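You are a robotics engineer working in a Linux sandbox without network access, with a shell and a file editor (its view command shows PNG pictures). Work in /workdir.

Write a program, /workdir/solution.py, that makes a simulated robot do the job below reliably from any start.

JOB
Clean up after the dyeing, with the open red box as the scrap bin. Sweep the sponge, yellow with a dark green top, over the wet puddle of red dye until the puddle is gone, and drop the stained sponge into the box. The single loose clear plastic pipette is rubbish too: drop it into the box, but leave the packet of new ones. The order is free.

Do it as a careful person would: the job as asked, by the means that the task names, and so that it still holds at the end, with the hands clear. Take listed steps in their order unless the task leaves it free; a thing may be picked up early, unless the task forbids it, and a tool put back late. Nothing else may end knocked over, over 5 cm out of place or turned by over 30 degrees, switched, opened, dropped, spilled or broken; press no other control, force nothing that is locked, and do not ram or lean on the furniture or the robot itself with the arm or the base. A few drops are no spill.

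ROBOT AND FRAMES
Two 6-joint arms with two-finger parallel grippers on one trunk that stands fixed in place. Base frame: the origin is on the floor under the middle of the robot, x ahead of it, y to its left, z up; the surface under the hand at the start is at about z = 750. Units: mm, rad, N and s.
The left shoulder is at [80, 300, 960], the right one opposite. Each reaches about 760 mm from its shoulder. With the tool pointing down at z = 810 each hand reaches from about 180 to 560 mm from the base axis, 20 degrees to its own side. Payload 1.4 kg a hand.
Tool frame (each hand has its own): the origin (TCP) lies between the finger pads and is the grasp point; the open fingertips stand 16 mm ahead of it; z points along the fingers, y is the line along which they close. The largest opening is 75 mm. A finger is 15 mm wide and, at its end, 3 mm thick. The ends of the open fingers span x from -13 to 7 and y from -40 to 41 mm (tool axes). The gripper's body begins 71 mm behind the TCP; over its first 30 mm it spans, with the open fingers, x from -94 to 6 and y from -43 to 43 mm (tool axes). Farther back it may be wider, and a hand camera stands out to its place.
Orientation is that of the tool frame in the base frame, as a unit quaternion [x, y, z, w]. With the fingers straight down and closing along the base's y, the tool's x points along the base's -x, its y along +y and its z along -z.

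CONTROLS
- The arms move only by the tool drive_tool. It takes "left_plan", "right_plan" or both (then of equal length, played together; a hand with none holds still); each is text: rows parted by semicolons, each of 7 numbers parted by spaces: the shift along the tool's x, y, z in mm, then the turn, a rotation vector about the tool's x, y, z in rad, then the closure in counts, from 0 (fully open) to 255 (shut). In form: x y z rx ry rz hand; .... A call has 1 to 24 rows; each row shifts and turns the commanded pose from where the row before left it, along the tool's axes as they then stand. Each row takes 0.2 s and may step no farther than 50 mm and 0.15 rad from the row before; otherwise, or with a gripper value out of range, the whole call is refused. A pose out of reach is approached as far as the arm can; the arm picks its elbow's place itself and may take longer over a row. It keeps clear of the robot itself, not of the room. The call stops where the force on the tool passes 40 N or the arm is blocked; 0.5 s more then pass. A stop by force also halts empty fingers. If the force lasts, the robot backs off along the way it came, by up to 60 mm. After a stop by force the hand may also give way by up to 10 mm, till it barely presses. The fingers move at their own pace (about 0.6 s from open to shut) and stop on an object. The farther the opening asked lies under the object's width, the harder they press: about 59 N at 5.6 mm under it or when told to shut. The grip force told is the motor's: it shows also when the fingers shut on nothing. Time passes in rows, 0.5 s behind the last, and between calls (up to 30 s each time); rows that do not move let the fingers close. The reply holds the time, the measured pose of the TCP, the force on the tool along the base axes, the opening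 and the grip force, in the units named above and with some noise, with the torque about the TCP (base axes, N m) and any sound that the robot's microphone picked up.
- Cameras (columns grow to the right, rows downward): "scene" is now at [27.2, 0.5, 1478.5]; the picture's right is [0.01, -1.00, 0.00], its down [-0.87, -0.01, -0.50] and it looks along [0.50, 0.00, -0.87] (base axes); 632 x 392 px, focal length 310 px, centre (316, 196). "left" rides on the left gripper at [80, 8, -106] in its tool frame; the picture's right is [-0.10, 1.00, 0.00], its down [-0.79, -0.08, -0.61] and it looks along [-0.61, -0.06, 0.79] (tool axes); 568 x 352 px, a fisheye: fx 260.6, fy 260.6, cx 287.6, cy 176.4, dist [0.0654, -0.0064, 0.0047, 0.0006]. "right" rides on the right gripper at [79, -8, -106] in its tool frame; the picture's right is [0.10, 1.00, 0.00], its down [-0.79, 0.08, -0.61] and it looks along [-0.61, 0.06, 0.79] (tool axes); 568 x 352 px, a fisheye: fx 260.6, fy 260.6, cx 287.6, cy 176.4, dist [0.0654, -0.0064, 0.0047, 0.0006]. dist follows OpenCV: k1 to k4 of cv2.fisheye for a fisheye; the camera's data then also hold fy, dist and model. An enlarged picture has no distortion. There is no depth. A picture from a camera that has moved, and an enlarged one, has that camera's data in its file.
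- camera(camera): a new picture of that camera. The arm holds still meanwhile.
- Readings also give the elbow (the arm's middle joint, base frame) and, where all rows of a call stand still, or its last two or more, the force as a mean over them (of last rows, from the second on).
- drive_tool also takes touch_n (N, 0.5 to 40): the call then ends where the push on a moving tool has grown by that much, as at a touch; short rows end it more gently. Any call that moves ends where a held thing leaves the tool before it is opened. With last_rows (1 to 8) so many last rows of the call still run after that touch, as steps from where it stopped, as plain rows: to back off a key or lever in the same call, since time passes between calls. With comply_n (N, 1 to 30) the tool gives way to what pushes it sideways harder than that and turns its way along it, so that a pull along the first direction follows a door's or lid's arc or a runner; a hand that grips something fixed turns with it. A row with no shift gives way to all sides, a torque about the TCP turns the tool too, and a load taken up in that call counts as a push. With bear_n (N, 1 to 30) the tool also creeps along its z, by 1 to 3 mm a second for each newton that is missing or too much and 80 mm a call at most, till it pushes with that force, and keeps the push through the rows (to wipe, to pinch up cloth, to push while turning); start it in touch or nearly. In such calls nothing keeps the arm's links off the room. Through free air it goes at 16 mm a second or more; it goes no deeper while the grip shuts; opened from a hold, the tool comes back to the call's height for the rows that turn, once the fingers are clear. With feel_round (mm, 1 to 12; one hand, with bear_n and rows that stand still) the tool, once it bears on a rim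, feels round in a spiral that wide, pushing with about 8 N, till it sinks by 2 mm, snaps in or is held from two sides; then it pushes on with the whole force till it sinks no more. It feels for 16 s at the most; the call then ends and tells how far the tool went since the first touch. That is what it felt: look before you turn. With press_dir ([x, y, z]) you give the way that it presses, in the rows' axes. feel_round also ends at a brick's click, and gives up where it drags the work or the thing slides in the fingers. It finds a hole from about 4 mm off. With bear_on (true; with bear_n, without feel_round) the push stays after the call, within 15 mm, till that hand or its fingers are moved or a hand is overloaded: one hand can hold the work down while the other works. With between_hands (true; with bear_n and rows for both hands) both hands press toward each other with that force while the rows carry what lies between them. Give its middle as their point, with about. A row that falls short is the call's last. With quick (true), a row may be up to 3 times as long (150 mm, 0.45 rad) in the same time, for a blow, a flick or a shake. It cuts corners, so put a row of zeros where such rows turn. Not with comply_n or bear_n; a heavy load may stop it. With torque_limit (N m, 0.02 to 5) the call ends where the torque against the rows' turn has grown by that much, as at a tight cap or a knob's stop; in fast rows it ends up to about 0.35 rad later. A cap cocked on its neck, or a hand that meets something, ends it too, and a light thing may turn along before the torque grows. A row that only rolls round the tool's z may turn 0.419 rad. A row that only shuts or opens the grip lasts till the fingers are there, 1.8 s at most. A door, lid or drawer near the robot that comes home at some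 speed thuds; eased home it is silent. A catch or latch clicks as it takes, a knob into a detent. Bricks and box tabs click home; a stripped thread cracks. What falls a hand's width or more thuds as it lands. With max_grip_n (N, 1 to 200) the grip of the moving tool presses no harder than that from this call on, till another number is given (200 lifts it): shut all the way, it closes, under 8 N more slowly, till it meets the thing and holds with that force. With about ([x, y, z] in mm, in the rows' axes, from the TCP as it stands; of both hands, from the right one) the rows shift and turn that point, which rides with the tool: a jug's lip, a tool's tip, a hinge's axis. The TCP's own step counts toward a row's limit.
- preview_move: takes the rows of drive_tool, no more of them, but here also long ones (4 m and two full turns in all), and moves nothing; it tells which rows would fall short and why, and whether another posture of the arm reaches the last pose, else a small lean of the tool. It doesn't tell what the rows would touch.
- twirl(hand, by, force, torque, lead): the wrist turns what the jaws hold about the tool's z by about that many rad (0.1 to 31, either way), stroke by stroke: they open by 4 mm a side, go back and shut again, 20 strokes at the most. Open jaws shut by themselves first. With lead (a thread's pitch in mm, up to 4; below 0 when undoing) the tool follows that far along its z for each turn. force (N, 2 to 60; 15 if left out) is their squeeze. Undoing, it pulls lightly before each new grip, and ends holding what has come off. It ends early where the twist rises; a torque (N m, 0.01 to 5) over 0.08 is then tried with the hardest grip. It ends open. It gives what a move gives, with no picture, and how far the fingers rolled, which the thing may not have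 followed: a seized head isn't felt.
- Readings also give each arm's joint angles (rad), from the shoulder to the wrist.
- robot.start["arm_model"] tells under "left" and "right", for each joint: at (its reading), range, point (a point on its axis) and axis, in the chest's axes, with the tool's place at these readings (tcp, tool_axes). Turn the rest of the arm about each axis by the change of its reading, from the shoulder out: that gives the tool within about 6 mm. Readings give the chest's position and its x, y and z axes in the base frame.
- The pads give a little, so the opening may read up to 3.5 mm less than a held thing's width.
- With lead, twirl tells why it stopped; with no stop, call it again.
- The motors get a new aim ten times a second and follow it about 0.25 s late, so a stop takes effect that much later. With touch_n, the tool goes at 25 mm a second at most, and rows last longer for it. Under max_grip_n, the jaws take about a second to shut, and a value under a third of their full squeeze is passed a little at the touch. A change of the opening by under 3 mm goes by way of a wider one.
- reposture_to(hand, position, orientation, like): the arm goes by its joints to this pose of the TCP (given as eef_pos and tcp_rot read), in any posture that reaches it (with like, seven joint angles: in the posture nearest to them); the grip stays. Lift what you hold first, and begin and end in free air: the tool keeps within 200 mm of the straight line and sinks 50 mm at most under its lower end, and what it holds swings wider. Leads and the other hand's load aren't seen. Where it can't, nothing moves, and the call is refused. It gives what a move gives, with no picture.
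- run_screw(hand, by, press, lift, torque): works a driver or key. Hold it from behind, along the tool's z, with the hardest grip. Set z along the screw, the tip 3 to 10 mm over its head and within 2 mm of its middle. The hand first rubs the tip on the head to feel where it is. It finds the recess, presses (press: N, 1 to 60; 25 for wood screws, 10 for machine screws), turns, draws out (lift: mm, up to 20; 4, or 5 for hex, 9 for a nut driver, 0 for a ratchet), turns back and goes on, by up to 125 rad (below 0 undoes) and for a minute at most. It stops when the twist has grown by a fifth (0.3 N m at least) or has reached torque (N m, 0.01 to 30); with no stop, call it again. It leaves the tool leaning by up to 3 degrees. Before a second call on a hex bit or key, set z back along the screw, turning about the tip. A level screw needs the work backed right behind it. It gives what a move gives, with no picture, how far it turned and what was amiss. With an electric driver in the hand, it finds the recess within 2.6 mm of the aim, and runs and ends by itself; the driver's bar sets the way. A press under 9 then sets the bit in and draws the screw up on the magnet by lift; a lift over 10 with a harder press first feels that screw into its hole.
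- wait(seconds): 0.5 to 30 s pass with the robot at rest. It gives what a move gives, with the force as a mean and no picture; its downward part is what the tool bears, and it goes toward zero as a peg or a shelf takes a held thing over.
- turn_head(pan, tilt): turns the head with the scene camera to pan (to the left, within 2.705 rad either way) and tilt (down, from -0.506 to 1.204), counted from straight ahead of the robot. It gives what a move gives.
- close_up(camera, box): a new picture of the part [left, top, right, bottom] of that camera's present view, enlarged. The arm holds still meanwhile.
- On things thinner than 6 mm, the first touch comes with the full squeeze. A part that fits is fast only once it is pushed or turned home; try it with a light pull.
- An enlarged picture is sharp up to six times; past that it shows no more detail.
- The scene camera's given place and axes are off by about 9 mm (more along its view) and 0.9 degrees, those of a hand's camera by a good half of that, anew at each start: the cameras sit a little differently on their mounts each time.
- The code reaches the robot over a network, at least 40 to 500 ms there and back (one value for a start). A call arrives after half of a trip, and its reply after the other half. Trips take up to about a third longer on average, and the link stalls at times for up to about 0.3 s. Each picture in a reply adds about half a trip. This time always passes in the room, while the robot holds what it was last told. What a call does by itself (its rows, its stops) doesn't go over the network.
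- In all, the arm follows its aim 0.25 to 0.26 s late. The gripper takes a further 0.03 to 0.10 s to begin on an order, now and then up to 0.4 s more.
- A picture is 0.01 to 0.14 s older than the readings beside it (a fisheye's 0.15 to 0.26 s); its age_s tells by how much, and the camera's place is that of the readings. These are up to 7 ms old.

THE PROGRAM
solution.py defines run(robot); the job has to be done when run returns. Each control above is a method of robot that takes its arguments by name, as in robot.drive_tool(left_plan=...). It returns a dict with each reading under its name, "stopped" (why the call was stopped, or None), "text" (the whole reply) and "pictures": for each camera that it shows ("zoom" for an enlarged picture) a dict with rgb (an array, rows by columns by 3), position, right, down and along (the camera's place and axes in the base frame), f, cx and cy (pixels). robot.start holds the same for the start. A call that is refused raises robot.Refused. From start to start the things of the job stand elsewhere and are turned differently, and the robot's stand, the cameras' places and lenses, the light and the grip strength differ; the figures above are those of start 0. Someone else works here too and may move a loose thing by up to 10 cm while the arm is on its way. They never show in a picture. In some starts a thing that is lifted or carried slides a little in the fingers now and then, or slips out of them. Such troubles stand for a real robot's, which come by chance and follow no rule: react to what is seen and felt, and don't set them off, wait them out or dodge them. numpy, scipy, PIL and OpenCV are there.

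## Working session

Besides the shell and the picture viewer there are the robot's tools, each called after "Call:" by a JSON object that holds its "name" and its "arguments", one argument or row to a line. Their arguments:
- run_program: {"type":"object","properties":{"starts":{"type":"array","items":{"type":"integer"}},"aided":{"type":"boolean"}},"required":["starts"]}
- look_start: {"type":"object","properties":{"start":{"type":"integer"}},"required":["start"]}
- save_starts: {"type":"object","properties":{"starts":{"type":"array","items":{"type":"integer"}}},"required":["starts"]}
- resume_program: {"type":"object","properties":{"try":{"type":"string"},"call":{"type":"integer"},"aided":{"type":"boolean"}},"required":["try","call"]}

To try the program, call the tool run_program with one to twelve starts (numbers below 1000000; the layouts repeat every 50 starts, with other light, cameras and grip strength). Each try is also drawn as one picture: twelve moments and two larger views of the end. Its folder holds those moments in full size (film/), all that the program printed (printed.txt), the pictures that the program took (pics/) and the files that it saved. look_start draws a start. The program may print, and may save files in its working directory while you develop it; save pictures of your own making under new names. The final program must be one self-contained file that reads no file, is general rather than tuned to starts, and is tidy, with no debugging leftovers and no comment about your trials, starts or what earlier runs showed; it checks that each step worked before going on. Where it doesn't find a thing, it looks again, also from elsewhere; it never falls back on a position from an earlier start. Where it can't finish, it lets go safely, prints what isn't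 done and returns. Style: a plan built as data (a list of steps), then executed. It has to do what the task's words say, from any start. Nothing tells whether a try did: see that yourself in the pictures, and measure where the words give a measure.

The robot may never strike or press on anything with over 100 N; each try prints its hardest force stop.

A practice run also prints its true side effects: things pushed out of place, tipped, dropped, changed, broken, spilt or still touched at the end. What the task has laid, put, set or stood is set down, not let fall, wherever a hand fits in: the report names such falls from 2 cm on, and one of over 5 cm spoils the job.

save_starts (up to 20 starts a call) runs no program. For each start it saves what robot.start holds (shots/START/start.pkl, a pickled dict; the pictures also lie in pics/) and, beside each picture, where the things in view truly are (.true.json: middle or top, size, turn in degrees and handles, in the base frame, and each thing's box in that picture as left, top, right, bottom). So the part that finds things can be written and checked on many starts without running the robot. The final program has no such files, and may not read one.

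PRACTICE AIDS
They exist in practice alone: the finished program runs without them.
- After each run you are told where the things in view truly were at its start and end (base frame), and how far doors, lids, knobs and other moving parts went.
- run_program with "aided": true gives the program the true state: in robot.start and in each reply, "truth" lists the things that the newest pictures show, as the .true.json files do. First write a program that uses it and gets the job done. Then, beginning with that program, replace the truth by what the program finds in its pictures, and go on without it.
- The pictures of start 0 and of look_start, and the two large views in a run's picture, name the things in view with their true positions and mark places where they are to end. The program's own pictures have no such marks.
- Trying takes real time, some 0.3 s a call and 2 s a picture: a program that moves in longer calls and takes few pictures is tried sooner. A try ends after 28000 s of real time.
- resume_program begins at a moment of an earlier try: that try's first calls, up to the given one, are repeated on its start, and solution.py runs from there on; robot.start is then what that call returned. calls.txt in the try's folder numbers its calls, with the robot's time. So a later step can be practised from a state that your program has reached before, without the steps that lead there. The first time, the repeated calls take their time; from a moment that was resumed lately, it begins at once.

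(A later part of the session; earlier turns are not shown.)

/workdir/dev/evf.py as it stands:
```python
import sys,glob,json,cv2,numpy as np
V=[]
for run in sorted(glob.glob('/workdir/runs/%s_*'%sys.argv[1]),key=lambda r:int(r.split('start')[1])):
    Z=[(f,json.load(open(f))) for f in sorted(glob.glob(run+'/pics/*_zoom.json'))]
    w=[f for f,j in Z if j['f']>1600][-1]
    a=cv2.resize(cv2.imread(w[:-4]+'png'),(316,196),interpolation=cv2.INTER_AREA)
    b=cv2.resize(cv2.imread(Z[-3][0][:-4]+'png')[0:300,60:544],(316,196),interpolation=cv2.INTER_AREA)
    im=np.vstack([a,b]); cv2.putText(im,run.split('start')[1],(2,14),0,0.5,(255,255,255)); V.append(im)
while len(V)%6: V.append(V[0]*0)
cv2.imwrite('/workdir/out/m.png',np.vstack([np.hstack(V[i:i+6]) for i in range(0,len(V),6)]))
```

View /workdir/out/m.png

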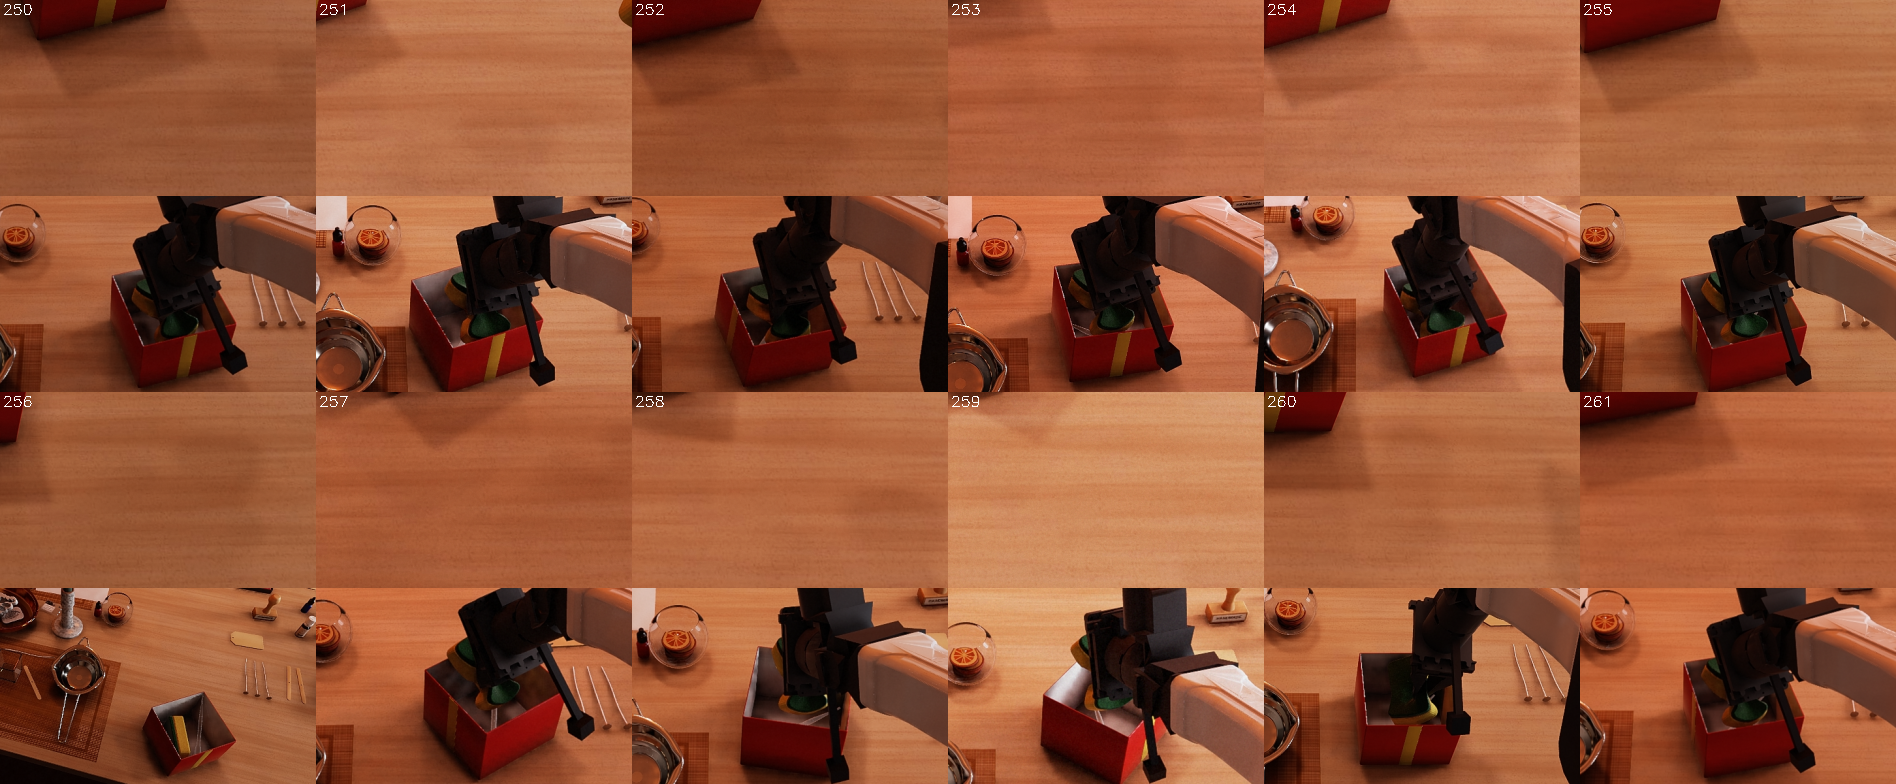

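Call:
{"name": "run_program", "arguments": {
  "starts": [262,263,264,265,266,267,268,269,270,271,273,274]
}}

```text
start 262: the program ran to its end; ended at 299 s after 170 calls; force stops 0; side effects: none; picture: runs/046_start262/film.png
truly, at the start (base frame, mm): sponge middle [535.0, -144.0, 766.0]; gift box middle [734.0, -212.0, 798.0], turned -164.0 degrees; pipette middle [594.0, 162.0, 758.0], turned 33.0 degrees; spice mould middle [525.0, 325.0, 760.0], turned -90.0 degrees; square glass middle [610.0, 251.0, 780.0], turned -93.0 degrees; place mat middle [577.0, 199.0, 751.0], turned -90.0 degrees; paper cup middle [642.0, 339.0, 796.0], turned 108.0 degrees; wooden wick holder middle [598.0, 185.0, 752.0], turned 38.0 degrees; fragrance bottle cap middle [667.0, 404.0, 806.0], turned -98.0 degrees; fragrance bottle middle [667.0, 404.0, 780.0], turned -98.0 degrees; long candle wick middle [682.0, 234.0, 757.0], turned -85.0 degrees; melting pot middle [588.0, 68.0, 773.0], turned -89.0 degrees; paper towel middle [521.0, 594.0, 751.0], its own corners [[412.0, 483.0, 754.0], [628.0, 481.0, 753.0], [630.0, 706.0, 757.0], [414.0, 708.0, 754.0]], 100% lying open; paper towel middle [531.0, 605.0, 750.0], its own corners [[471.0, 462.0, 750.0], [677.0, 552.0, 750.0], [591.0, 749.0, 752.0], [385.0, 659.0, 748.0]], 100% lying open; short candle wick middle [780.0, -380.0, 756.0], turned 3.0 degrees; short candle wick middle [780.0, -405.0, 756.0], turned 6.0 degrees
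truly, at the end (base frame, mm): sponge middle [749.0, -214.0, 778.0]; gift box middle [734.0, -212.0, 799.0], turned -164.0 degrees; pipette middle [738.0, -223.0, 761.0], turned -24.0 degrees; spice mould middle [527.0, 322.0, 760.0], turned -90.0 degrees; paper towel middle [521.0, 594.0, 751.0], its own corners [[412.0, 483.0, 754.0], [628.0, 481.0, 753.0], [630.0, 706.0, 757.0], [414.0, 708.0, 754.0]], 100% lying open; paper towel middle [531.0, 605.0, 750.0], its own corners [[471.0, 462.0, 750.0], [677.0, 552.0, 750.0], [591.0, 749.0, 752.0], [385.0, 659.0, 748.0]], 100% lying open; paper cup middle [643.0, 337.0, 796.0], turned 109.0 degrees; fragrance bottle cap middle [668.0, 402.0, 806.0], turned -97.0 degrees; square glass middle [612.0, 248.0, 780.0], turned -92.0 degrees; fragrance bottle middle [668.0, 402.0, 780.0], turned -97.0 degrees; place mat middle [580.0, 196.0, 751.0], turned -90.0 degrees
find the box: done
drop the pipette into the box: done
wipe up the puddle: done
drop the sponge into the box: done
let go and move the hands clear: done

start 263: the program ran to its end; ended at 295 s after 143 calls; force stops 0; side effects: none; picture: runs/046_start263/film.png
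truly, at the start (base frame, mm): sponge middle [512.0, -36.0, 766.0]; gift box middle [730.0, -37.0, 798.0], turned 105.0 degrees; pipette middle [594.0, 262.0, 758.0], turned 33.0 degrees; spice mould middle [525.0, 425.0, 760.0], turned -90.0 degrees; place mat middle [577.0, 299.0, 751.0], turned -90.0 degrees; wooden wick holder middle [598.0, 285.0, 752.0], turned 38.0 degrees; square glass middle [610.0, 351.0, 780.0], turned -93.0 degrees; melting pot middle [588.0, 168.0, 773.0], turned -89.0 degrees; paper cup middle [642.0, 439.0, 796.0], turned 108.0 degrees; short candle wick middle [780.0, -305.0, 756.0], turned 6.0 degrees; short candle wick middle [780.0, -280.0, 756.0], turned 3.0 degrees; short candle wick middle [780.0, -254.0, 756.0], turned 0.0 degrees; candle tin middle [750.0, -480.0, 773.0], turned -90.0 degrees; wooden wick holder middle [790.0, -365.0, 751.0], turned -2.0 degrees; taper candle middle [813.0, 247.0, 962.0], turned -90.0 degrees; wooden wick holder middle [790.0, -395.0, 751.0], turned 5.0 degrees
truly, at the end (base frame, mm): sponge middle [727.0, -40.0, 778.0]; gift box middle [730.0, -37.0, 798.0], turned 105.0 degrees; pipette middle [740.0, -36.0, 761.0], turned -34.0 degrees; spice mould middle [526.0, 422.0, 760.0], turned -90.0 degrees; place mat middle [579.0, 296.0, 751.0], turned -90.0 degrees; square glass middle [611.0, 348.0, 780.0], turned -92.0 degrees; paper cup middle [643.0, 436.0, 796.0], turned 108.0 degrees; paper towel middle [521.0, 694.0, 751.0], its own corners [[412.0, 583.0, 754.0], [628.0, 581.0, 753.0], [630.0, 806.0, 757.0], [414.0, 808.0, 754.0]], 100% lying open; wooden wick holder middle [600.0, 282.0, 752.0], turned 39.0 degrees; paper towel middle [531.0, 705.0, 750.0], its own corners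 [[471.0, 562.0, 750.0], [677.0, 652.0, 750.0], [591.0, 849.0, 752.0], [385.0, 759.0, 748.0]], 100% lying open; fragrance bottle cap middle [668.0, 501.0, 806.0], turned -98.0 degrees; fragrance bottle middle [668.0, 501.0, 780.0], turned -98.0 degrees
find the box: done
drop the pipette into the box: done
wipe up the puddle: done
drop the sponge into the box: done
let go and move the hands clear: done

start 264: the program ran to its end; ended at 376 s after 191 calls; force stops 0; side effects: none; picture: runs/046_start264/film.png
truly, at the start (base frame, mm): sponge middle [393.0, -5.0, 766.0]; gift box middle [662.0, -32.0, 798.0], turned -24.0 degrees; pipette middle [544.0, 262.0, 758.0], turned 33.0 degrees; place mat middle [527.0, 299.0, 751.0], turned -90.0 degrees; spice mould middle [475.0, 425.0, 760.0], turned -90.0 degrees; wooden wick holder middle [548.0, 285.0, 752.0], turned 38.0 degrees; square glass middle [560.0, 351.0, 780.0], turned -93.0 degrees; melting pot middle [538.0, 168.0, 773.0], turned -89.0 degrees; paper cup middle [592.0, 439.0, 796.0], turned 108.0 degrees; long candle wick middle [632.0, 334.0, 757.0], turned -85.0 degrees; fragrance bottle cap middle [617.0, 504.0, 806.0], turned -98.0 degrees; fragrance bottle middle [617.0, 504.0, 780.0], turned -98.0 degrees; short candle wick middle [730.0, -305.0, 756.0], turned 6.0 degrees; short candle wick middle [730.0, -280.0, 756.0], turned 3.0 degrees; short candle wick middle [730.0, -254.0, 756.0], turned 0.0 degrees; candle tin middle [700.0, -480.0, 773.0], turned -90.0 degrees
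truly, at the end (base frame, mm): sponge middle [681.0, -23.0, 801.0]; gift box middle [662.0, -32.0, 798.0], turned -24.0 degrees; pipette middle [658.0, -41.0, 761.0], turned -65.0 degrees; spice mould middle [478.0, 425.0, 760.0], turned -90.0 degrees; square glass middle [563.0, 351.0, 780.0], turned -92.0 degrees; place mat middle [531.0, 300.0, 751.0], turned -90.0 degrees; paper cup middle [595.0, 439.0, 796.0], turned 108.0 degrees; paper towel middle [471.0, 694.0, 751.0], its own corners [[362.0, 583.0, 754.0], [578.0, 581.0, 753.0], [580.0, 806.0, 757.0], [364.0, 808.0, 754.0]], 100% lying open; wooden wick holder middle [552.0, 285.0, 752.0], turned 38.0 degrees; fragrance bottle cap middle [620.0, 504.0, 806.0], turned -98.0 degrees; paper towel middle [481.0, 705.0, 750.0], its own corners [[421.0, 562.0, 750.0], [627.0, 652.0, 750.0], [541.0, 849.0, 752.0], [335.0, 759.0, 748.0]], 100% lying open; fragrance bottle middle [620.0, 504.0, 780.0], turned -98.0 degrees; long candle wick middle [636.0, 334.0, 757.0], turned -85.0 degrees; melting pot middle [542.0, 170.0, 773.0], turned -89.0 degrees
drop the pipette into the box: the pipette is not where it was
find the box: done
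drop the pipette into the box: done
wipe up the puddle: done
drop the sponge into the box: done
let go and move the hands clear: done

start 265: the program ran to its end; ended at 285 s after 156 calls; force stops 0; side effects: none; picture: runs/046_start265/film.png
truly, at the start (base frame, mm): sponge middle [387.0, -63.0, 766.0]; gift box middle [565.0, -71.0, 798.0], turned -98.0 degrees; pipette middle [494.0, 212.0, 758.0], turned 33.0 degrees; spice mould middle [425.0, 375.0, 760.0], turned -90.0 degrees; square glass middle [510.0, 301.0, 780.0], turned -93.0 degrees; place mat middle [477.0, 249.0, 751.0], turned -90.0 degrees; wooden wick holder middle [498.0, 235.0, 752.0], turned 38.0 degrees; paper cup middle [542.0, 389.0, 796.0], turned 108.0 degrees; long candle wick middle [582.0, 284.0, 757.0], turned -85.0 degrees; melting pot middle [488.0, 118.0, 773.0], turned -89.0 degrees; short candle wick middle [680.0, -304.0, 756.0], turned 0.0 degrees; short candle wick middle [680.0, -330.0, 756.0], turned 3.0 degrees; short candle wick middle [680.0, -355.0, 756.0], turned 6.0 degrees; taper candle middle [713.0, 197.0, 962.0], turned -90.0 degrees; wooden wick holder middle [690.0, -415.0, 751.0], turned -2.0 degrees; leaf mould middle [708.0, 365.0, 755.0], turned -50.0 degrees
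truly, at the end (base frame, mm): sponge middle [578.0, -63.0, 778.0]; gift box middle [565.0, -71.0, 798.0], turned -97.0 degrees; pipette middle [572.0, -75.0, 761.0], turned -54.0 degrees; spice mould middle [425.0, 376.0, 760.0], turned -91.0 degrees; paper cup middle [541.0, 389.0, 796.0], turned 108.0 degrees; paper towel middle [421.0, 644.0, 751.0], its own corners [[312.0, 533.0, 754.0], [528.0, 531.0, 753.0], [530.0, 756.0, 757.0], [314.0, 758.0, 754.0]], 100% lying open; square glass middle [509.0, 301.0, 780.0], turned -93.0 degrees; fragrance bottle cap middle [567.0, 454.0, 806.0], turned -98.0 degrees; paper towel middle [431.0, 655.0, 750.0], its own corners [[371.0, 512.0, 750.0], [577.0, 602.0, 750.0], [491.0, 799.0, 752.0], [285.0, 709.0, 748.0]], 100% lying open; place mat middle [477.0, 250.0, 751.0], turned -90.0 degrees; fragrance bottle middle [567.0, 454.0, 780.0], turned -98.0 degrees; wooden wick holder middle [498.0, 235.0, 752.0], turned 38.0 degrees; long candle wick middle [582.0, 285.0, 757.0], turned -85.0 degrees; candle tin middle [650.0, -530.0, 773.0], turned -90.0 degrees; melting pot middle [488.0, 120.0, 773.0], turned -89.0 degrees; short candle wick middle [680.0, -355.0, 756.0], turned 6.0 degrees
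find the box: done
drop the pipette into the box: done
wipe up the puddle: done
drop the sponge into the box: done
let go and move the hands clear: done

start 266: the program ran to its end; ended at 279 s after 140 calls; force stops 0; side effects: none; picture: runs/046_start266/film.png
truly, at the start (base frame, mm): sponge middle [416.0, -47.0, 766.0]; gift box middle [707.0, -107.0, 798.0], turned 105.0 degrees; pipette middle [544.0, 212.0, 758.0], turned 33.0 degrees; spice mould middle [475.0, 375.0, 760.0], turned -90.0 degrees; place mat middle [527.0, 249.0, 751.0], turned -90.0 degrees; square glass middle [560.0, 301.0, 780.0], turned -93.0 degrees; wooden wick holder middle [548.0, 235.0, 752.0], turned 38.0 degrees; paper cup middle [592.0, 389.0, 796.0], turned 108.0 degrees; melting pot middle [538.0, 118.0, 773.0], turned -89.0 degrees; long candle wick middle [632.0, 284.0, 757.0], turned -85.0 degrees; short candle wick middle [730.0, -304.0, 756.0], turned 0.0 degrees; short candle wick middle [730.0, -330.0, 756.0], turned 3.0 degrees; short candle wick middle [730.0, -355.0, 756.0], turned 6.0 degrees; paper towel middle [471.0, 644.0, 751.0], its own corners [[362.0, 533.0, 754.0], [578.0, 531.0, 753.0], [580.0, 756.0, 757.0], [364.0, 758.0, 754.0]], 100% lying open; wooden wick holder middle [740.0, -415.0, 751.0], turned -2.0 degrees; taper candle middle [763.0, 197.0, 962.0], turned -90.0 degrees
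truly, at the end (base frame, mm): sponge middle [713.0, -128.0, 777.0]; gift box middle [707.0, -107.0, 798.0], turned 105.0 degrees; pipette middle [707.0, -115.0, 761.0], turned -29.0 degrees; spice mould middle [476.0, 372.0, 760.0], turned -90.0 degrees; paper towel middle [471.0, 644.0, 751.0], its own corners [[362.0, 533.0, 754.0], [578.0, 531.0, 753.0], [580.0, 756.0, 757.0], [364.0, 758.0, 754.0]], 100% lying open; paper towel middle [481.0, 655.0, 750.0], its own corners [[421.0, 512.0, 750.0], [627.0, 602.0, 750.0], [541.0, 799.0, 752.0], [335.0, 709.0, 748.0]], 100% lying open; paper cup middle [593.0, 387.0, 796.0], turned 108.0 degrees; square glass middle [561.0, 298.0, 780.0], turned -92.0 degrees; fragrance bottle cap middle [617.0, 452.0, 806.0], turned -98.0 degrees; place mat middle [529.0, 246.0, 751.0], turned -90.0 degrees; fragrance bottle middle [617.0, 452.0, 780.0], turned -98.0 degrees; wooden wick holder middle [550.0, 233.0, 752.0], turned 39.0 degrees; long candle wick middle [634.0, 282.0, 757.0], turned -84.0 degrees
find the box: done
drop the pipette into the box: done
wipe up the puddle: done
drop the sponge into the box: done
let go and move the hands clear: done

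start 267: the program ran to its end; ended at 260 s after 144 calls; force stops 0; side effects: none; picture: runs/046_start267/film.png
truly, at the start (base frame, mm): sponge middle [344.0, -70.0, 766.0]; gift box middle [639.0, -62.0, 798.0], turned -47.0 degrees; pipette middle [494.0, 262.0, 758.0], turned 33.0 degrees; place mat middle [477.0, 299.0, 751.0], turned -90.0 degrees; square glass middle [510.0, 351.0, 780.0], turned -93.0 degrees; wooden wick holder middle [498.0, 285.0, 752.0], turned 38.0 degrees; spice mould middle [425.0, 425.0, 760.0], turned -90.0 degrees; melting pot middle [488.0, 168.0, 773.0], turned -89.0 degrees; paper cup middle [542.0, 439.0, 796.0], turned 108.0 degrees; long candle wick middle [582.0, 334.0, 757.0], turned -85.0 degrees; fragrance bottle cap middle [567.0, 504.0, 806.0], turned -98.0 degrees; fragrance bottle middle [567.0, 504.0, 780.0], turned -98.0 degrees; short candle wick middle [680.0, -305.0, 756.0], turned 6.0 degrees; short candle wick middle [680.0, -280.0, 756.0], turned 3.0 degrees; short candle wick middle [680.0, -254.0, 756.0], turned 0.0 degrees; taper candle middle [713.0, 247.0, 962.0], turned -90.0 degrees
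truly, at the end (base frame, mm): sponge middle [641.0, -78.0, 793.0]; gift box middle [639.0, -62.0, 798.0], turned -47.0 degrees; pipette middle [645.0, -68.0, 761.0], turned 1.0 degrees; spice mould middle [426.0, 423.0, 760.0], turned -90.0 degrees; paper cup middle [543.0, 437.0, 796.0], turned 108.0 degrees; square glass middle [511.0, 348.0, 780.0], turned -92.0 degrees; place mat middle [479.0, 297.0, 751.0], turned -90.0 degrees; fragrance bottle cap middle [567.0, 502.0, 806.0], turned -98.0 degrees; paper towel middle [421.0, 694.0, 751.0], its own corners [[312.0, 583.0, 754.0], [528.0, 581.0, 753.0], [530.0, 806.0, 757.0], [314.0, 808.0, 754.0]], 100% lying open; fragrance bottle middle [567.0, 502.0, 780.0], turned -98.0 degrees; wooden wick holder middle [500.0, 283.0, 752.0], turned 39.0 degrees; paper towel middle [431.0, 705.0, 750.0], its own corners [[371.0, 562.0, 750.0], [577.0, 652.0, 750.0], [491.0, 849.0, 752.0], [285.0, 759.0, 748.0]], 100% lying open; long candle wick middle [584.0, 332.0, 757.0], turned -84.0 degrees; melting pot middle [491.0, 167.0, 773.0], turned -89.0 degrees; candle tin middle [650.0, -480.0, 773.0], turned -90.0 degrees; candle tin middle [645.0, -570.0, 773.0], turned -90.0 degrees
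find the box: done
drop the pipette into the box: done
wipe up the puddle: done
drop the sponge into the box: done
let go and move the hands clear: done

start 268: the program ran to its end; ended at 286 s after 165 calls; force stops 0; side effects: none; picture: runs/046_start268/film.png
truly, at the start (base frame, mm): sponge middle [441.0, 16.0, 766.0]; gift box middle [662.0, -8.0, 798.0], turned 3.0 degrees; pipette middle [544.0, 262.0, 758.0], turned 33.0 degrees; place mat middle [527.0, 299.0, 751.0], turned -90.0 degrees; spice mould middle [475.0, 425.0, 760.0], turned -90.0 degrees; wooden wick holder middle [548.0, 285.0, 752.0], turned 38.0 degrees; square glass middle [560.0, 351.0, 780.0], turned -93.0 degrees; melting pot middle [538.0, 168.0, 773.0], turned -89.0 degrees; paper cup middle [592.0, 439.0, 796.0], turned 108.0 degrees; long candle wick middle [632.0, 334.0, 757.0], turned -85.0 degrees; fragrance bottle cap middle [617.0, 504.0, 806.0], turned -98.0 degrees; fragrance bottle middle [617.0, 504.0, 780.0], turned -98.0 degrees; short candle wick middle [730.0, -305.0, 756.0], turned 6.0 degrees; short candle wick middle [730.0, -280.0, 756.0], turned 3.0 degrees; short candle wick middle [730.0, -254.0, 756.0], turned 0.0 degrees; candle tin middle [700.0, -480.0, 773.0], turned -90.0 degrees
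truly, at the end (base frame, mm): sponge middle [668.0, 6.0, 797.0]; gift box middle [662.0, -8.0, 798.0], turned 3.0 degrees; pipette middle [662.0, -10.0, 759.0], turned -38.0 degrees; spice mould middle [476.0, 421.0, 760.0], turned -90.0 degrees; square glass middle [561.0, 348.0, 780.0], turned -92.0 degrees; paper cup middle [593.0, 436.0, 796.0], turned 109.0 degrees; place mat middle [530.0, 296.0, 751.0], turned -90.0 degrees; paper towel middle [471.0, 694.0, 751.0], its own corners [[362.0, 583.0, 754.0], [578.0, 581.0, 753.0], [580.0, 806.0, 757.0], [364.0, 808.0, 754.0]], 100% lying open; fragrance bottle cap middle [617.0, 501.0, 806.0], turned -97.0 degrees; wooden wick holder middle [551.0, 282.0, 752.0], turned 39.0 degrees; paper towel middle [481.0, 705.0, 750.0], its own corners [[421.0, 562.0, 750.0], [627.0, 652.0, 750.0], [541.0, 849.0, 752.0], [335.0, 759.0, 748.0]], 100% lying open; fragrance bottle middle [617.0, 501.0, 780.0], turned -97.0 degrees; long candle wick middle [634.0, 332.0, 757.0], turned -84.0 degrees; melting pot middle [542.0, 166.0, 773.0], turned -89.0 degrees
find the box: done
drop the pipette into the box: done
wipe up the puddle: done
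drop the sponge into the box: done
let go and move the hands clear: done

start 269: the program ran to its end; ended at 317 s after 173 calls; force stops 0; side effects: none; picture: runs/046_start269/film.png
truly, at the start (base frame, mm): sponge middle [421.0, -101.0, 766.0]; gift box middle [688.0, -218.0, 798.0], turned 170.0 degrees; pipette middle [544.0, 162.0, 758.0], turned 33.0 degrees; spice mould middle [475.0, 325.0, 760.0], turned -90.0 degrees; square glass middle [560.0, 251.0, 780.0], turned -93.0 degrees; place mat middle [527.0, 199.0, 751.0], turned -90.0 degrees; paper cup middle [592.0, 339.0, 796.0], turned 108.0 degrees; wooden wick holder middle [548.0, 185.0, 752.0], turned 38.0 degrees; fragrance bottle middle [617.0, 404.0, 780.0], turned -98.0 degrees; long candle wick middle [632.0, 234.0, 757.0], turned -85.0 degrees; melting pot middle [538.0, 68.0, 773.0], turned -89.0 degrees; paper towel middle [471.0, 594.0, 751.0], its own corners [[362.0, 483.0, 754.0], [578.0, 481.0, 753.0], [580.0, 706.0, 757.0], [364.0, 708.0, 754.0]], 100% lying open; paper towel middle [481.0, 605.0, 750.0], its own corners [[421.0, 462.0, 750.0], [627.0, 552.0, 750.0], [541.0, 749.0, 752.0], [335.0, 659.0, 748.0]], 100% lying open; short candle wick middle [730.0, -405.0, 756.0], turned 6.0 degrees; leaf mould middle [758.0, 315.0, 755.0], turned -50.0 degrees; christmas mould middle [754.0, 367.0, 778.0], turned -104.0 degrees
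truly, at the end (base frame, mm): sponge middle [700.0, -196.0, 776.0]; gift box middle [688.0, -218.0, 799.0], turned 170.0 degrees; pipette middle [685.0, -223.0, 761.0], turned 34.0 degrees; spice mould middle [475.0, 328.0, 760.0], turned -91.0 degrees; paper towel middle [471.0, 594.0, 751.0], its own corners [[362.0, 483.0, 754.0], [578.0, 481.0, 753.0], [580.0, 706.0, 757.0], [364.0, 708.0, 754.0]], 100% lying open; paper towel middle [481.0, 605.0, 750.0], its own corners [[421.0, 462.0, 750.0], [627.0, 552.0, 750.0], [541.0, 749.0, 752.0], [335.0, 659.0, 748.0]], 100% lying open; paper cup middle [592.0, 341.0, 796.0], turned 108.0 degrees; fragrance bottle cap middle [617.0, 406.0, 806.0], turned -98.0 degrees; fragrance bottle middle [617.0, 406.0, 780.0], turned -98.0 degrees; square glass middle [560.0, 253.0, 780.0], turned -93.0 degrees; place mat middle [527.0, 202.0, 751.0], turned -90.0 degrees; wooden wick holder middle [549.0, 187.0, 752.0], turned 38.0 degrees; long candle wick middle [632.0, 236.0, 757.0], turned -85.0 degrees
find the box: done
drop the pipette into the box: done
wipe up the puddle: done
drop the sponge into the box: done
let go and move the hands clear: done

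start 270: the program ran to its end; ended at 279 s after 139 calls; force stops 0; side effects: none; picture: runs/046_start270/film.png
truly, at the start (base frame, mm): sponge middle [387.0, -87.0, 766.0]; gift box middle [541.0, 6.0, 798.0], turned 92.0 degrees; pipette middle [544.0, 262.0, 758.0], turned 33.0 degrees; place mat middle [527.0, 299.0, 751.0], turned -90.0 degrees; spice mould middle [475.0, 425.0, 760.0], turned -90.0 degrees; wooden wick holder middle [548.0, 285.0, 752.0], turned 38.0 degrees; square glass middle [560.0, 351.0, 780.0], turned -93.0 degrees; melting pot middle [538.0, 168.0, 773.0], turned -89.0 degrees; paper cup middle [592.0, 439.0, 796.0], turned 108.0 degrees; long candle wick middle [632.0, 334.0, 757.0], turned -85.0 degrees; fragrance bottle cap middle [617.0, 504.0, 806.0], turned -98.0 degrees; fragrance bottle middle [617.0, 504.0, 780.0], turned -98.0 degrees; short candle wick middle [730.0, -305.0, 756.0], turned 6.0 degrees; short candle wick middle [730.0, -280.0, 756.0], turned 3.0 degrees; short candle wick middle [730.0, -254.0, 756.0], turned 0.0 degrees; candle tin middle [700.0, -480.0, 773.0], turned -90.0 degrees
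truly, at the end (base frame, mm): sponge middle [527.0, 23.0, 796.0]; gift box middle [541.0, 6.0, 798.0], turned 91.0 degrees; pipette middle [562.0, -5.0, 804.0], turned -50.0 degrees; spice mould middle [475.0, 425.0, 760.0], turned -91.0 degrees; square glass middle [560.0, 350.0, 780.0], turned -92.0 degrees; place mat middle [527.0, 299.0, 751.0], turned -90.0 degrees; paper cup middle [592.0, 439.0, 796.0], turned 108.0 degrees; paper towel middle [471.0, 694.0, 751.0], its own corners [[362.0, 583.0, 754.0], [578.0, 581.0, 753.0], [580.0, 806.0, 757.0], [364.0, 808.0, 754.0]], 100% lying open; wooden wick holder middle [549.0, 285.0, 752.0], turned 38.0 degrees; fragrance bottle cap middle [617.0, 504.0, 806.0], turned -98.0 degrees; paper towel middle [481.0, 705.0, 750.0], its own corners [[421.0, 562.0, 750.0], [627.0, 652.0, 750.0], [541.0, 849.0, 752.0], [335.0, 759.0, 748.0]], 100% lying open; fragrance bottle middle [617.0, 504.0, 780.0], turned -98.0 degrees; long candle wick middle [632.0, 334.0, 757.0], turned -85.0 degrees; melting pot middle [538.0, 168.0, 773.0], turned -89.0 degrees
find the box: done
drop the pipette into the box: done
wipe up the puddle: done
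drop the sponge into the box: done
let go and move the hands clear: done

start 271: the program ran to its end; ended at 493 s after 245 calls; force stops 0; side effects: none; picture: runs/046_start271/film.png
truly, at the start (base frame, mm): sponge middle [395.0, -113.0, 766.0]; gift box middle [709.0, -178.0, 798.0], turned -106.0 degrees; pipette middle [544.0, 162.0, 758.0], turned 33.0 degrees; spice mould middle [475.0, 325.0, 760.0], turned -90.0 degrees; square glass middle [560.0, 251.0, 780.0], turned -93.0 degrees; place mat middle [527.0, 199.0, 751.0], turned -90.0 degrees; paper cup middle [592.0, 339.0, 796.0], turned 108.0 degrees; wooden wick holder middle [548.0, 185.0, 752.0], turned 38.0 degrees; long candle wick middle [632.0, 234.0, 757.0], turned -85.0 degrees; melting pot middle [538.0, 68.0, 773.0], turned -89.0 degrees; paper towel middle [471.0, 594.0, 751.0], its own corners [[362.0, 483.0, 754.0], [578.0, 481.0, 753.0], [580.0, 706.0, 757.0], [364.0, 708.0, 754.0]], 100% lying open; paper towel middle [481.0, 605.0, 750.0], its own corners [[421.0, 462.0, 750.0], [627.0, 552.0, 750.0], [541.0, 749.0, 752.0], [335.0, 659.0, 748.0]], 100% lying open; short candle wick middle [730.0, -354.0, 756.0], turned 0.0 degrees; short candle wick middle [730.0, -380.0, 756.0], turned 3.0 degrees; short candle wick middle [730.0, -405.0, 756.0], turned 6.0 degrees; leaf mould middle [758.0, 315.0, 755.0], turned -50.0 degrees
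truly, at the end (base frame, mm): sponge middle [720.0, -184.0, 777.0]; gift box middle [709.0, -178.0, 798.0], turned -106.0 degrees; pipette middle [713.0, -169.0, 760.0], turned 23.0 degrees; spice mould middle [477.0, 324.0, 760.0], turned -91.0 degrees; paper towel middle [471.0, 594.0, 751.0], its own corners [[362.0, 483.0, 754.0], [578.0, 481.0, 753.0], [580.0, 706.0, 757.0], [364.0, 708.0, 754.0]], 100% lying open; paper towel middle [481.0, 605.0, 750.0], its own corners [[421.0, 462.0, 750.0], [627.0, 552.0, 750.0], [541.0, 749.0, 752.0], [335.0, 659.0, 748.0]], 100% lying open; paper cup middle [594.0, 338.0, 796.0], turned 108.0 degrees; fragrance bottle cap middle [619.0, 403.0, 806.0], turned -98.0 degrees; square glass middle [561.0, 250.0, 780.0], turned -93.0 degrees; fragrance bottle middle [619.0, 403.0, 780.0], turned -98.0 degrees; place mat middle [530.0, 198.0, 751.0], turned -90.0 degrees; wooden wick holder middle [551.0, 184.0, 752.0], turned 38.0 degrees; long candle wick middle [634.0, 233.0, 757.0], turned -85.0 degrees
drop the pipette into the box: the pipette is not where it was
find the box: done
drop the pipette into the box: done
wipe up the puddle: done
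drop the sponge into the box: done
let go and move the hands clear: done

start 273: the program ran to its end; ended at 292 s after 134 calls; force stops 0; side effects: none; picture: runs/046_start273/film.png
truly, at the start (base frame, mm): sponge middle [420.0, -130.0, 766.0]; gift box middle [577.0, -74.0, 798.0], turned -1.0 degrees; pipette middle [544.0, 212.0, 758.0], turned 33.0 degrees; spice mould middle [475.0, 375.0, 760.0], turned -90.0 degrees; place mat middle [527.0, 249.0, 751.0], turned -90.0 degrees; square glass middle [560.0, 301.0, 780.0], turned -93.0 degrees; wooden wick holder middle [548.0, 235.0, 752.0], turned 38.0 degrees; paper cup middle [592.0, 389.0, 796.0], turned 108.0 degrees; melting pot middle [538.0, 118.0, 773.0], turned -89.0 degrees; long candle wick middle [632.0, 284.0, 757.0], turned -85.0 degrees; short candle wick middle [730.0, -304.0, 756.0], turned 0.0 degrees; short candle wick middle [730.0, -330.0, 756.0], turned 3.0 degrees; short candle wick middle [730.0, -355.0, 756.0], turned 6.0 degrees; paper towel middle [471.0, 644.0, 751.0], its own corners [[362.0, 533.0, 754.0], [578.0, 531.0, 753.0], [580.0, 756.0, 757.0], [364.0, 758.0, 754.0]], 100% lying open; wooden wick holder middle [740.0, -415.0, 751.0], turned -2.0 degrees; taper candle middle [763.0, 197.0, 962.0], turned -90.0 degrees
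truly, at the end (base frame, mm): sponge middle [588.0, -68.0, 778.0]; gift box middle [577.0, -74.0, 798.0], turned -1.0 degrees; pipette middle [581.0, -78.0, 761.0], turned -46.0 degrees; spice mould middle [476.0, 372.0, 760.0], turned -90.0 degrees; paper towel middle [471.0, 644.0, 751.0], its own corners [[362.0, 533.0, 754.0], [578.0, 531.0, 753.0], [580.0, 756.0, 757.0], [364.0, 758.0, 754.0]], 100% lying open; paper cup middle [592.0, 386.0, 796.0], turned 108.0 degrees; paper towel middle [481.0, 655.0, 750.0], its own corners [[421.0, 512.0, 750.0], [627.0, 602.0, 750.0], [541.0, 799.0, 752.0], [335.0, 709.0, 748.0]], 100% lying open; square glass middle [561.0, 298.0, 780.0], turned -92.0 degrees; fragrance bottle cap middle [617.0, 451.0, 806.0], turned -98.0 degrees; place mat middle [529.0, 246.0, 751.0], turned -90.0 degrees; fragrance bottle middle [617.0, 451.0, 780.0], turned -98.0 degrees; wooden wick holder middle [550.0, 232.0, 752.0], turned 39.0 degrees; long candle wick middle [634.0, 282.0, 757.0], turned -84.0 degrees
find the box: done
drop the pipette into the box: done
wipe up the puddle: done
drop the sponge into the box: done
let go and move the hands clear: done

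start 274: the program ran to its end; ended at 257 s after 137 calls; force stops 0; side effects: none; picture: runs/046_start274/film.png
truly, at the start (base frame, mm): sponge middle [425.0, -97.0, 766.0]; gift box middle [650.0, -120.0, 798.0], turned -155.0 degrees; pipette middle [544.0, 212.0, 758.0], turned 33.0 degrees; spice mould middle [475.0, 375.0, 760.0], turned -90.0 degrees; place mat middle [527.0, 249.0, 751.0], turned -90.0 degrees; square glass middle [560.0, 301.0, 780.0], turned -93.0 degrees; wooden wick holder middle [548.0, 235.0, 752.0], turned 38.0 degrees; paper cup middle [592.0, 389.0, 796.0], turned 108.0 degrees; melting pot middle [538.0, 118.0, 773.0], turned -89.0 degrees; long candle wick middle [632.0, 284.0, 757.0], turned -85.0 degrees; short candle wick middle [730.0, -304.0, 756.0], turned 0.0 degrees; short candle wick middle [730.0, -330.0, 756.0], turned 3.0 degrees; short candle wick middle [730.0, -355.0, 756.0], turned 6.0 degrees; paper towel middle [471.0, 644.0, 751.0], its own corners [[362.0, 533.0, 754.0], [578.0, 531.0, 753.0], [580.0, 756.0, 757.0], [364.0, 758.0, 754.0]], 100% lying open; taper candle middle [763.0, 197.0, 962.0], turned -90.0 degrees; wooden wick holder middle [740.0, -415.0, 751.0], turned -2.0 degrees
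truly, at the end (base frame, mm): sponge middle [659.0, -131.0, 776.0]; gift box middle [650.0, -120.0, 798.0], turned -155.0 degrees; pipette middle [660.0, -117.0, 761.0], turned -24.0 degrees; spice mould middle [476.0, 371.0, 760.0], turned -90.0 degrees; paper towel middle [471.0, 644.0, 751.0], its own corners [[362.0, 533.0, 754.0], [578.0, 531.0, 753.0], [580.0, 756.0, 757.0], [364.0, 758.0, 754.0]], 100% lying open; paper towel middle [481.0, 655.0, 750.0], its own corners [[421.0, 512.0, 750.0], [627.0, 602.0, 750.0], [541.0, 799.0, 752.0], [335.0, 709.0, 748.0]], 100% lying open; paper cup middle [593.0, 386.0, 796.0], turned 108.0 degrees; square glass middle [561.0, 298.0, 780.0], turned -92.0 degrees; fragrance bottle cap middle [617.0, 451.0, 806.0], turned -97.0 degrees; place mat middle [529.0, 246.0, 751.0], turned -90.0 degrees; fragrance bottle middle [617.0, 451.0, 780.0], turned -97.0 degrees; wooden wick holder middle [551.0, 232.0, 752.0], turned 39.0 degrees; long candle wick middle [634.0, 282.0, 757.0], turned -84.0 degrees
find the box: done
drop the pipette into the box: done
wipe up the puddle: done
drop the sponge into the box: done
let go and move the hands clear: done
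```

```bash
cd /workdir && cmp solution.py dev/final_046.py && echo same && python3 dev/evf.py 046
```

```text
same
```

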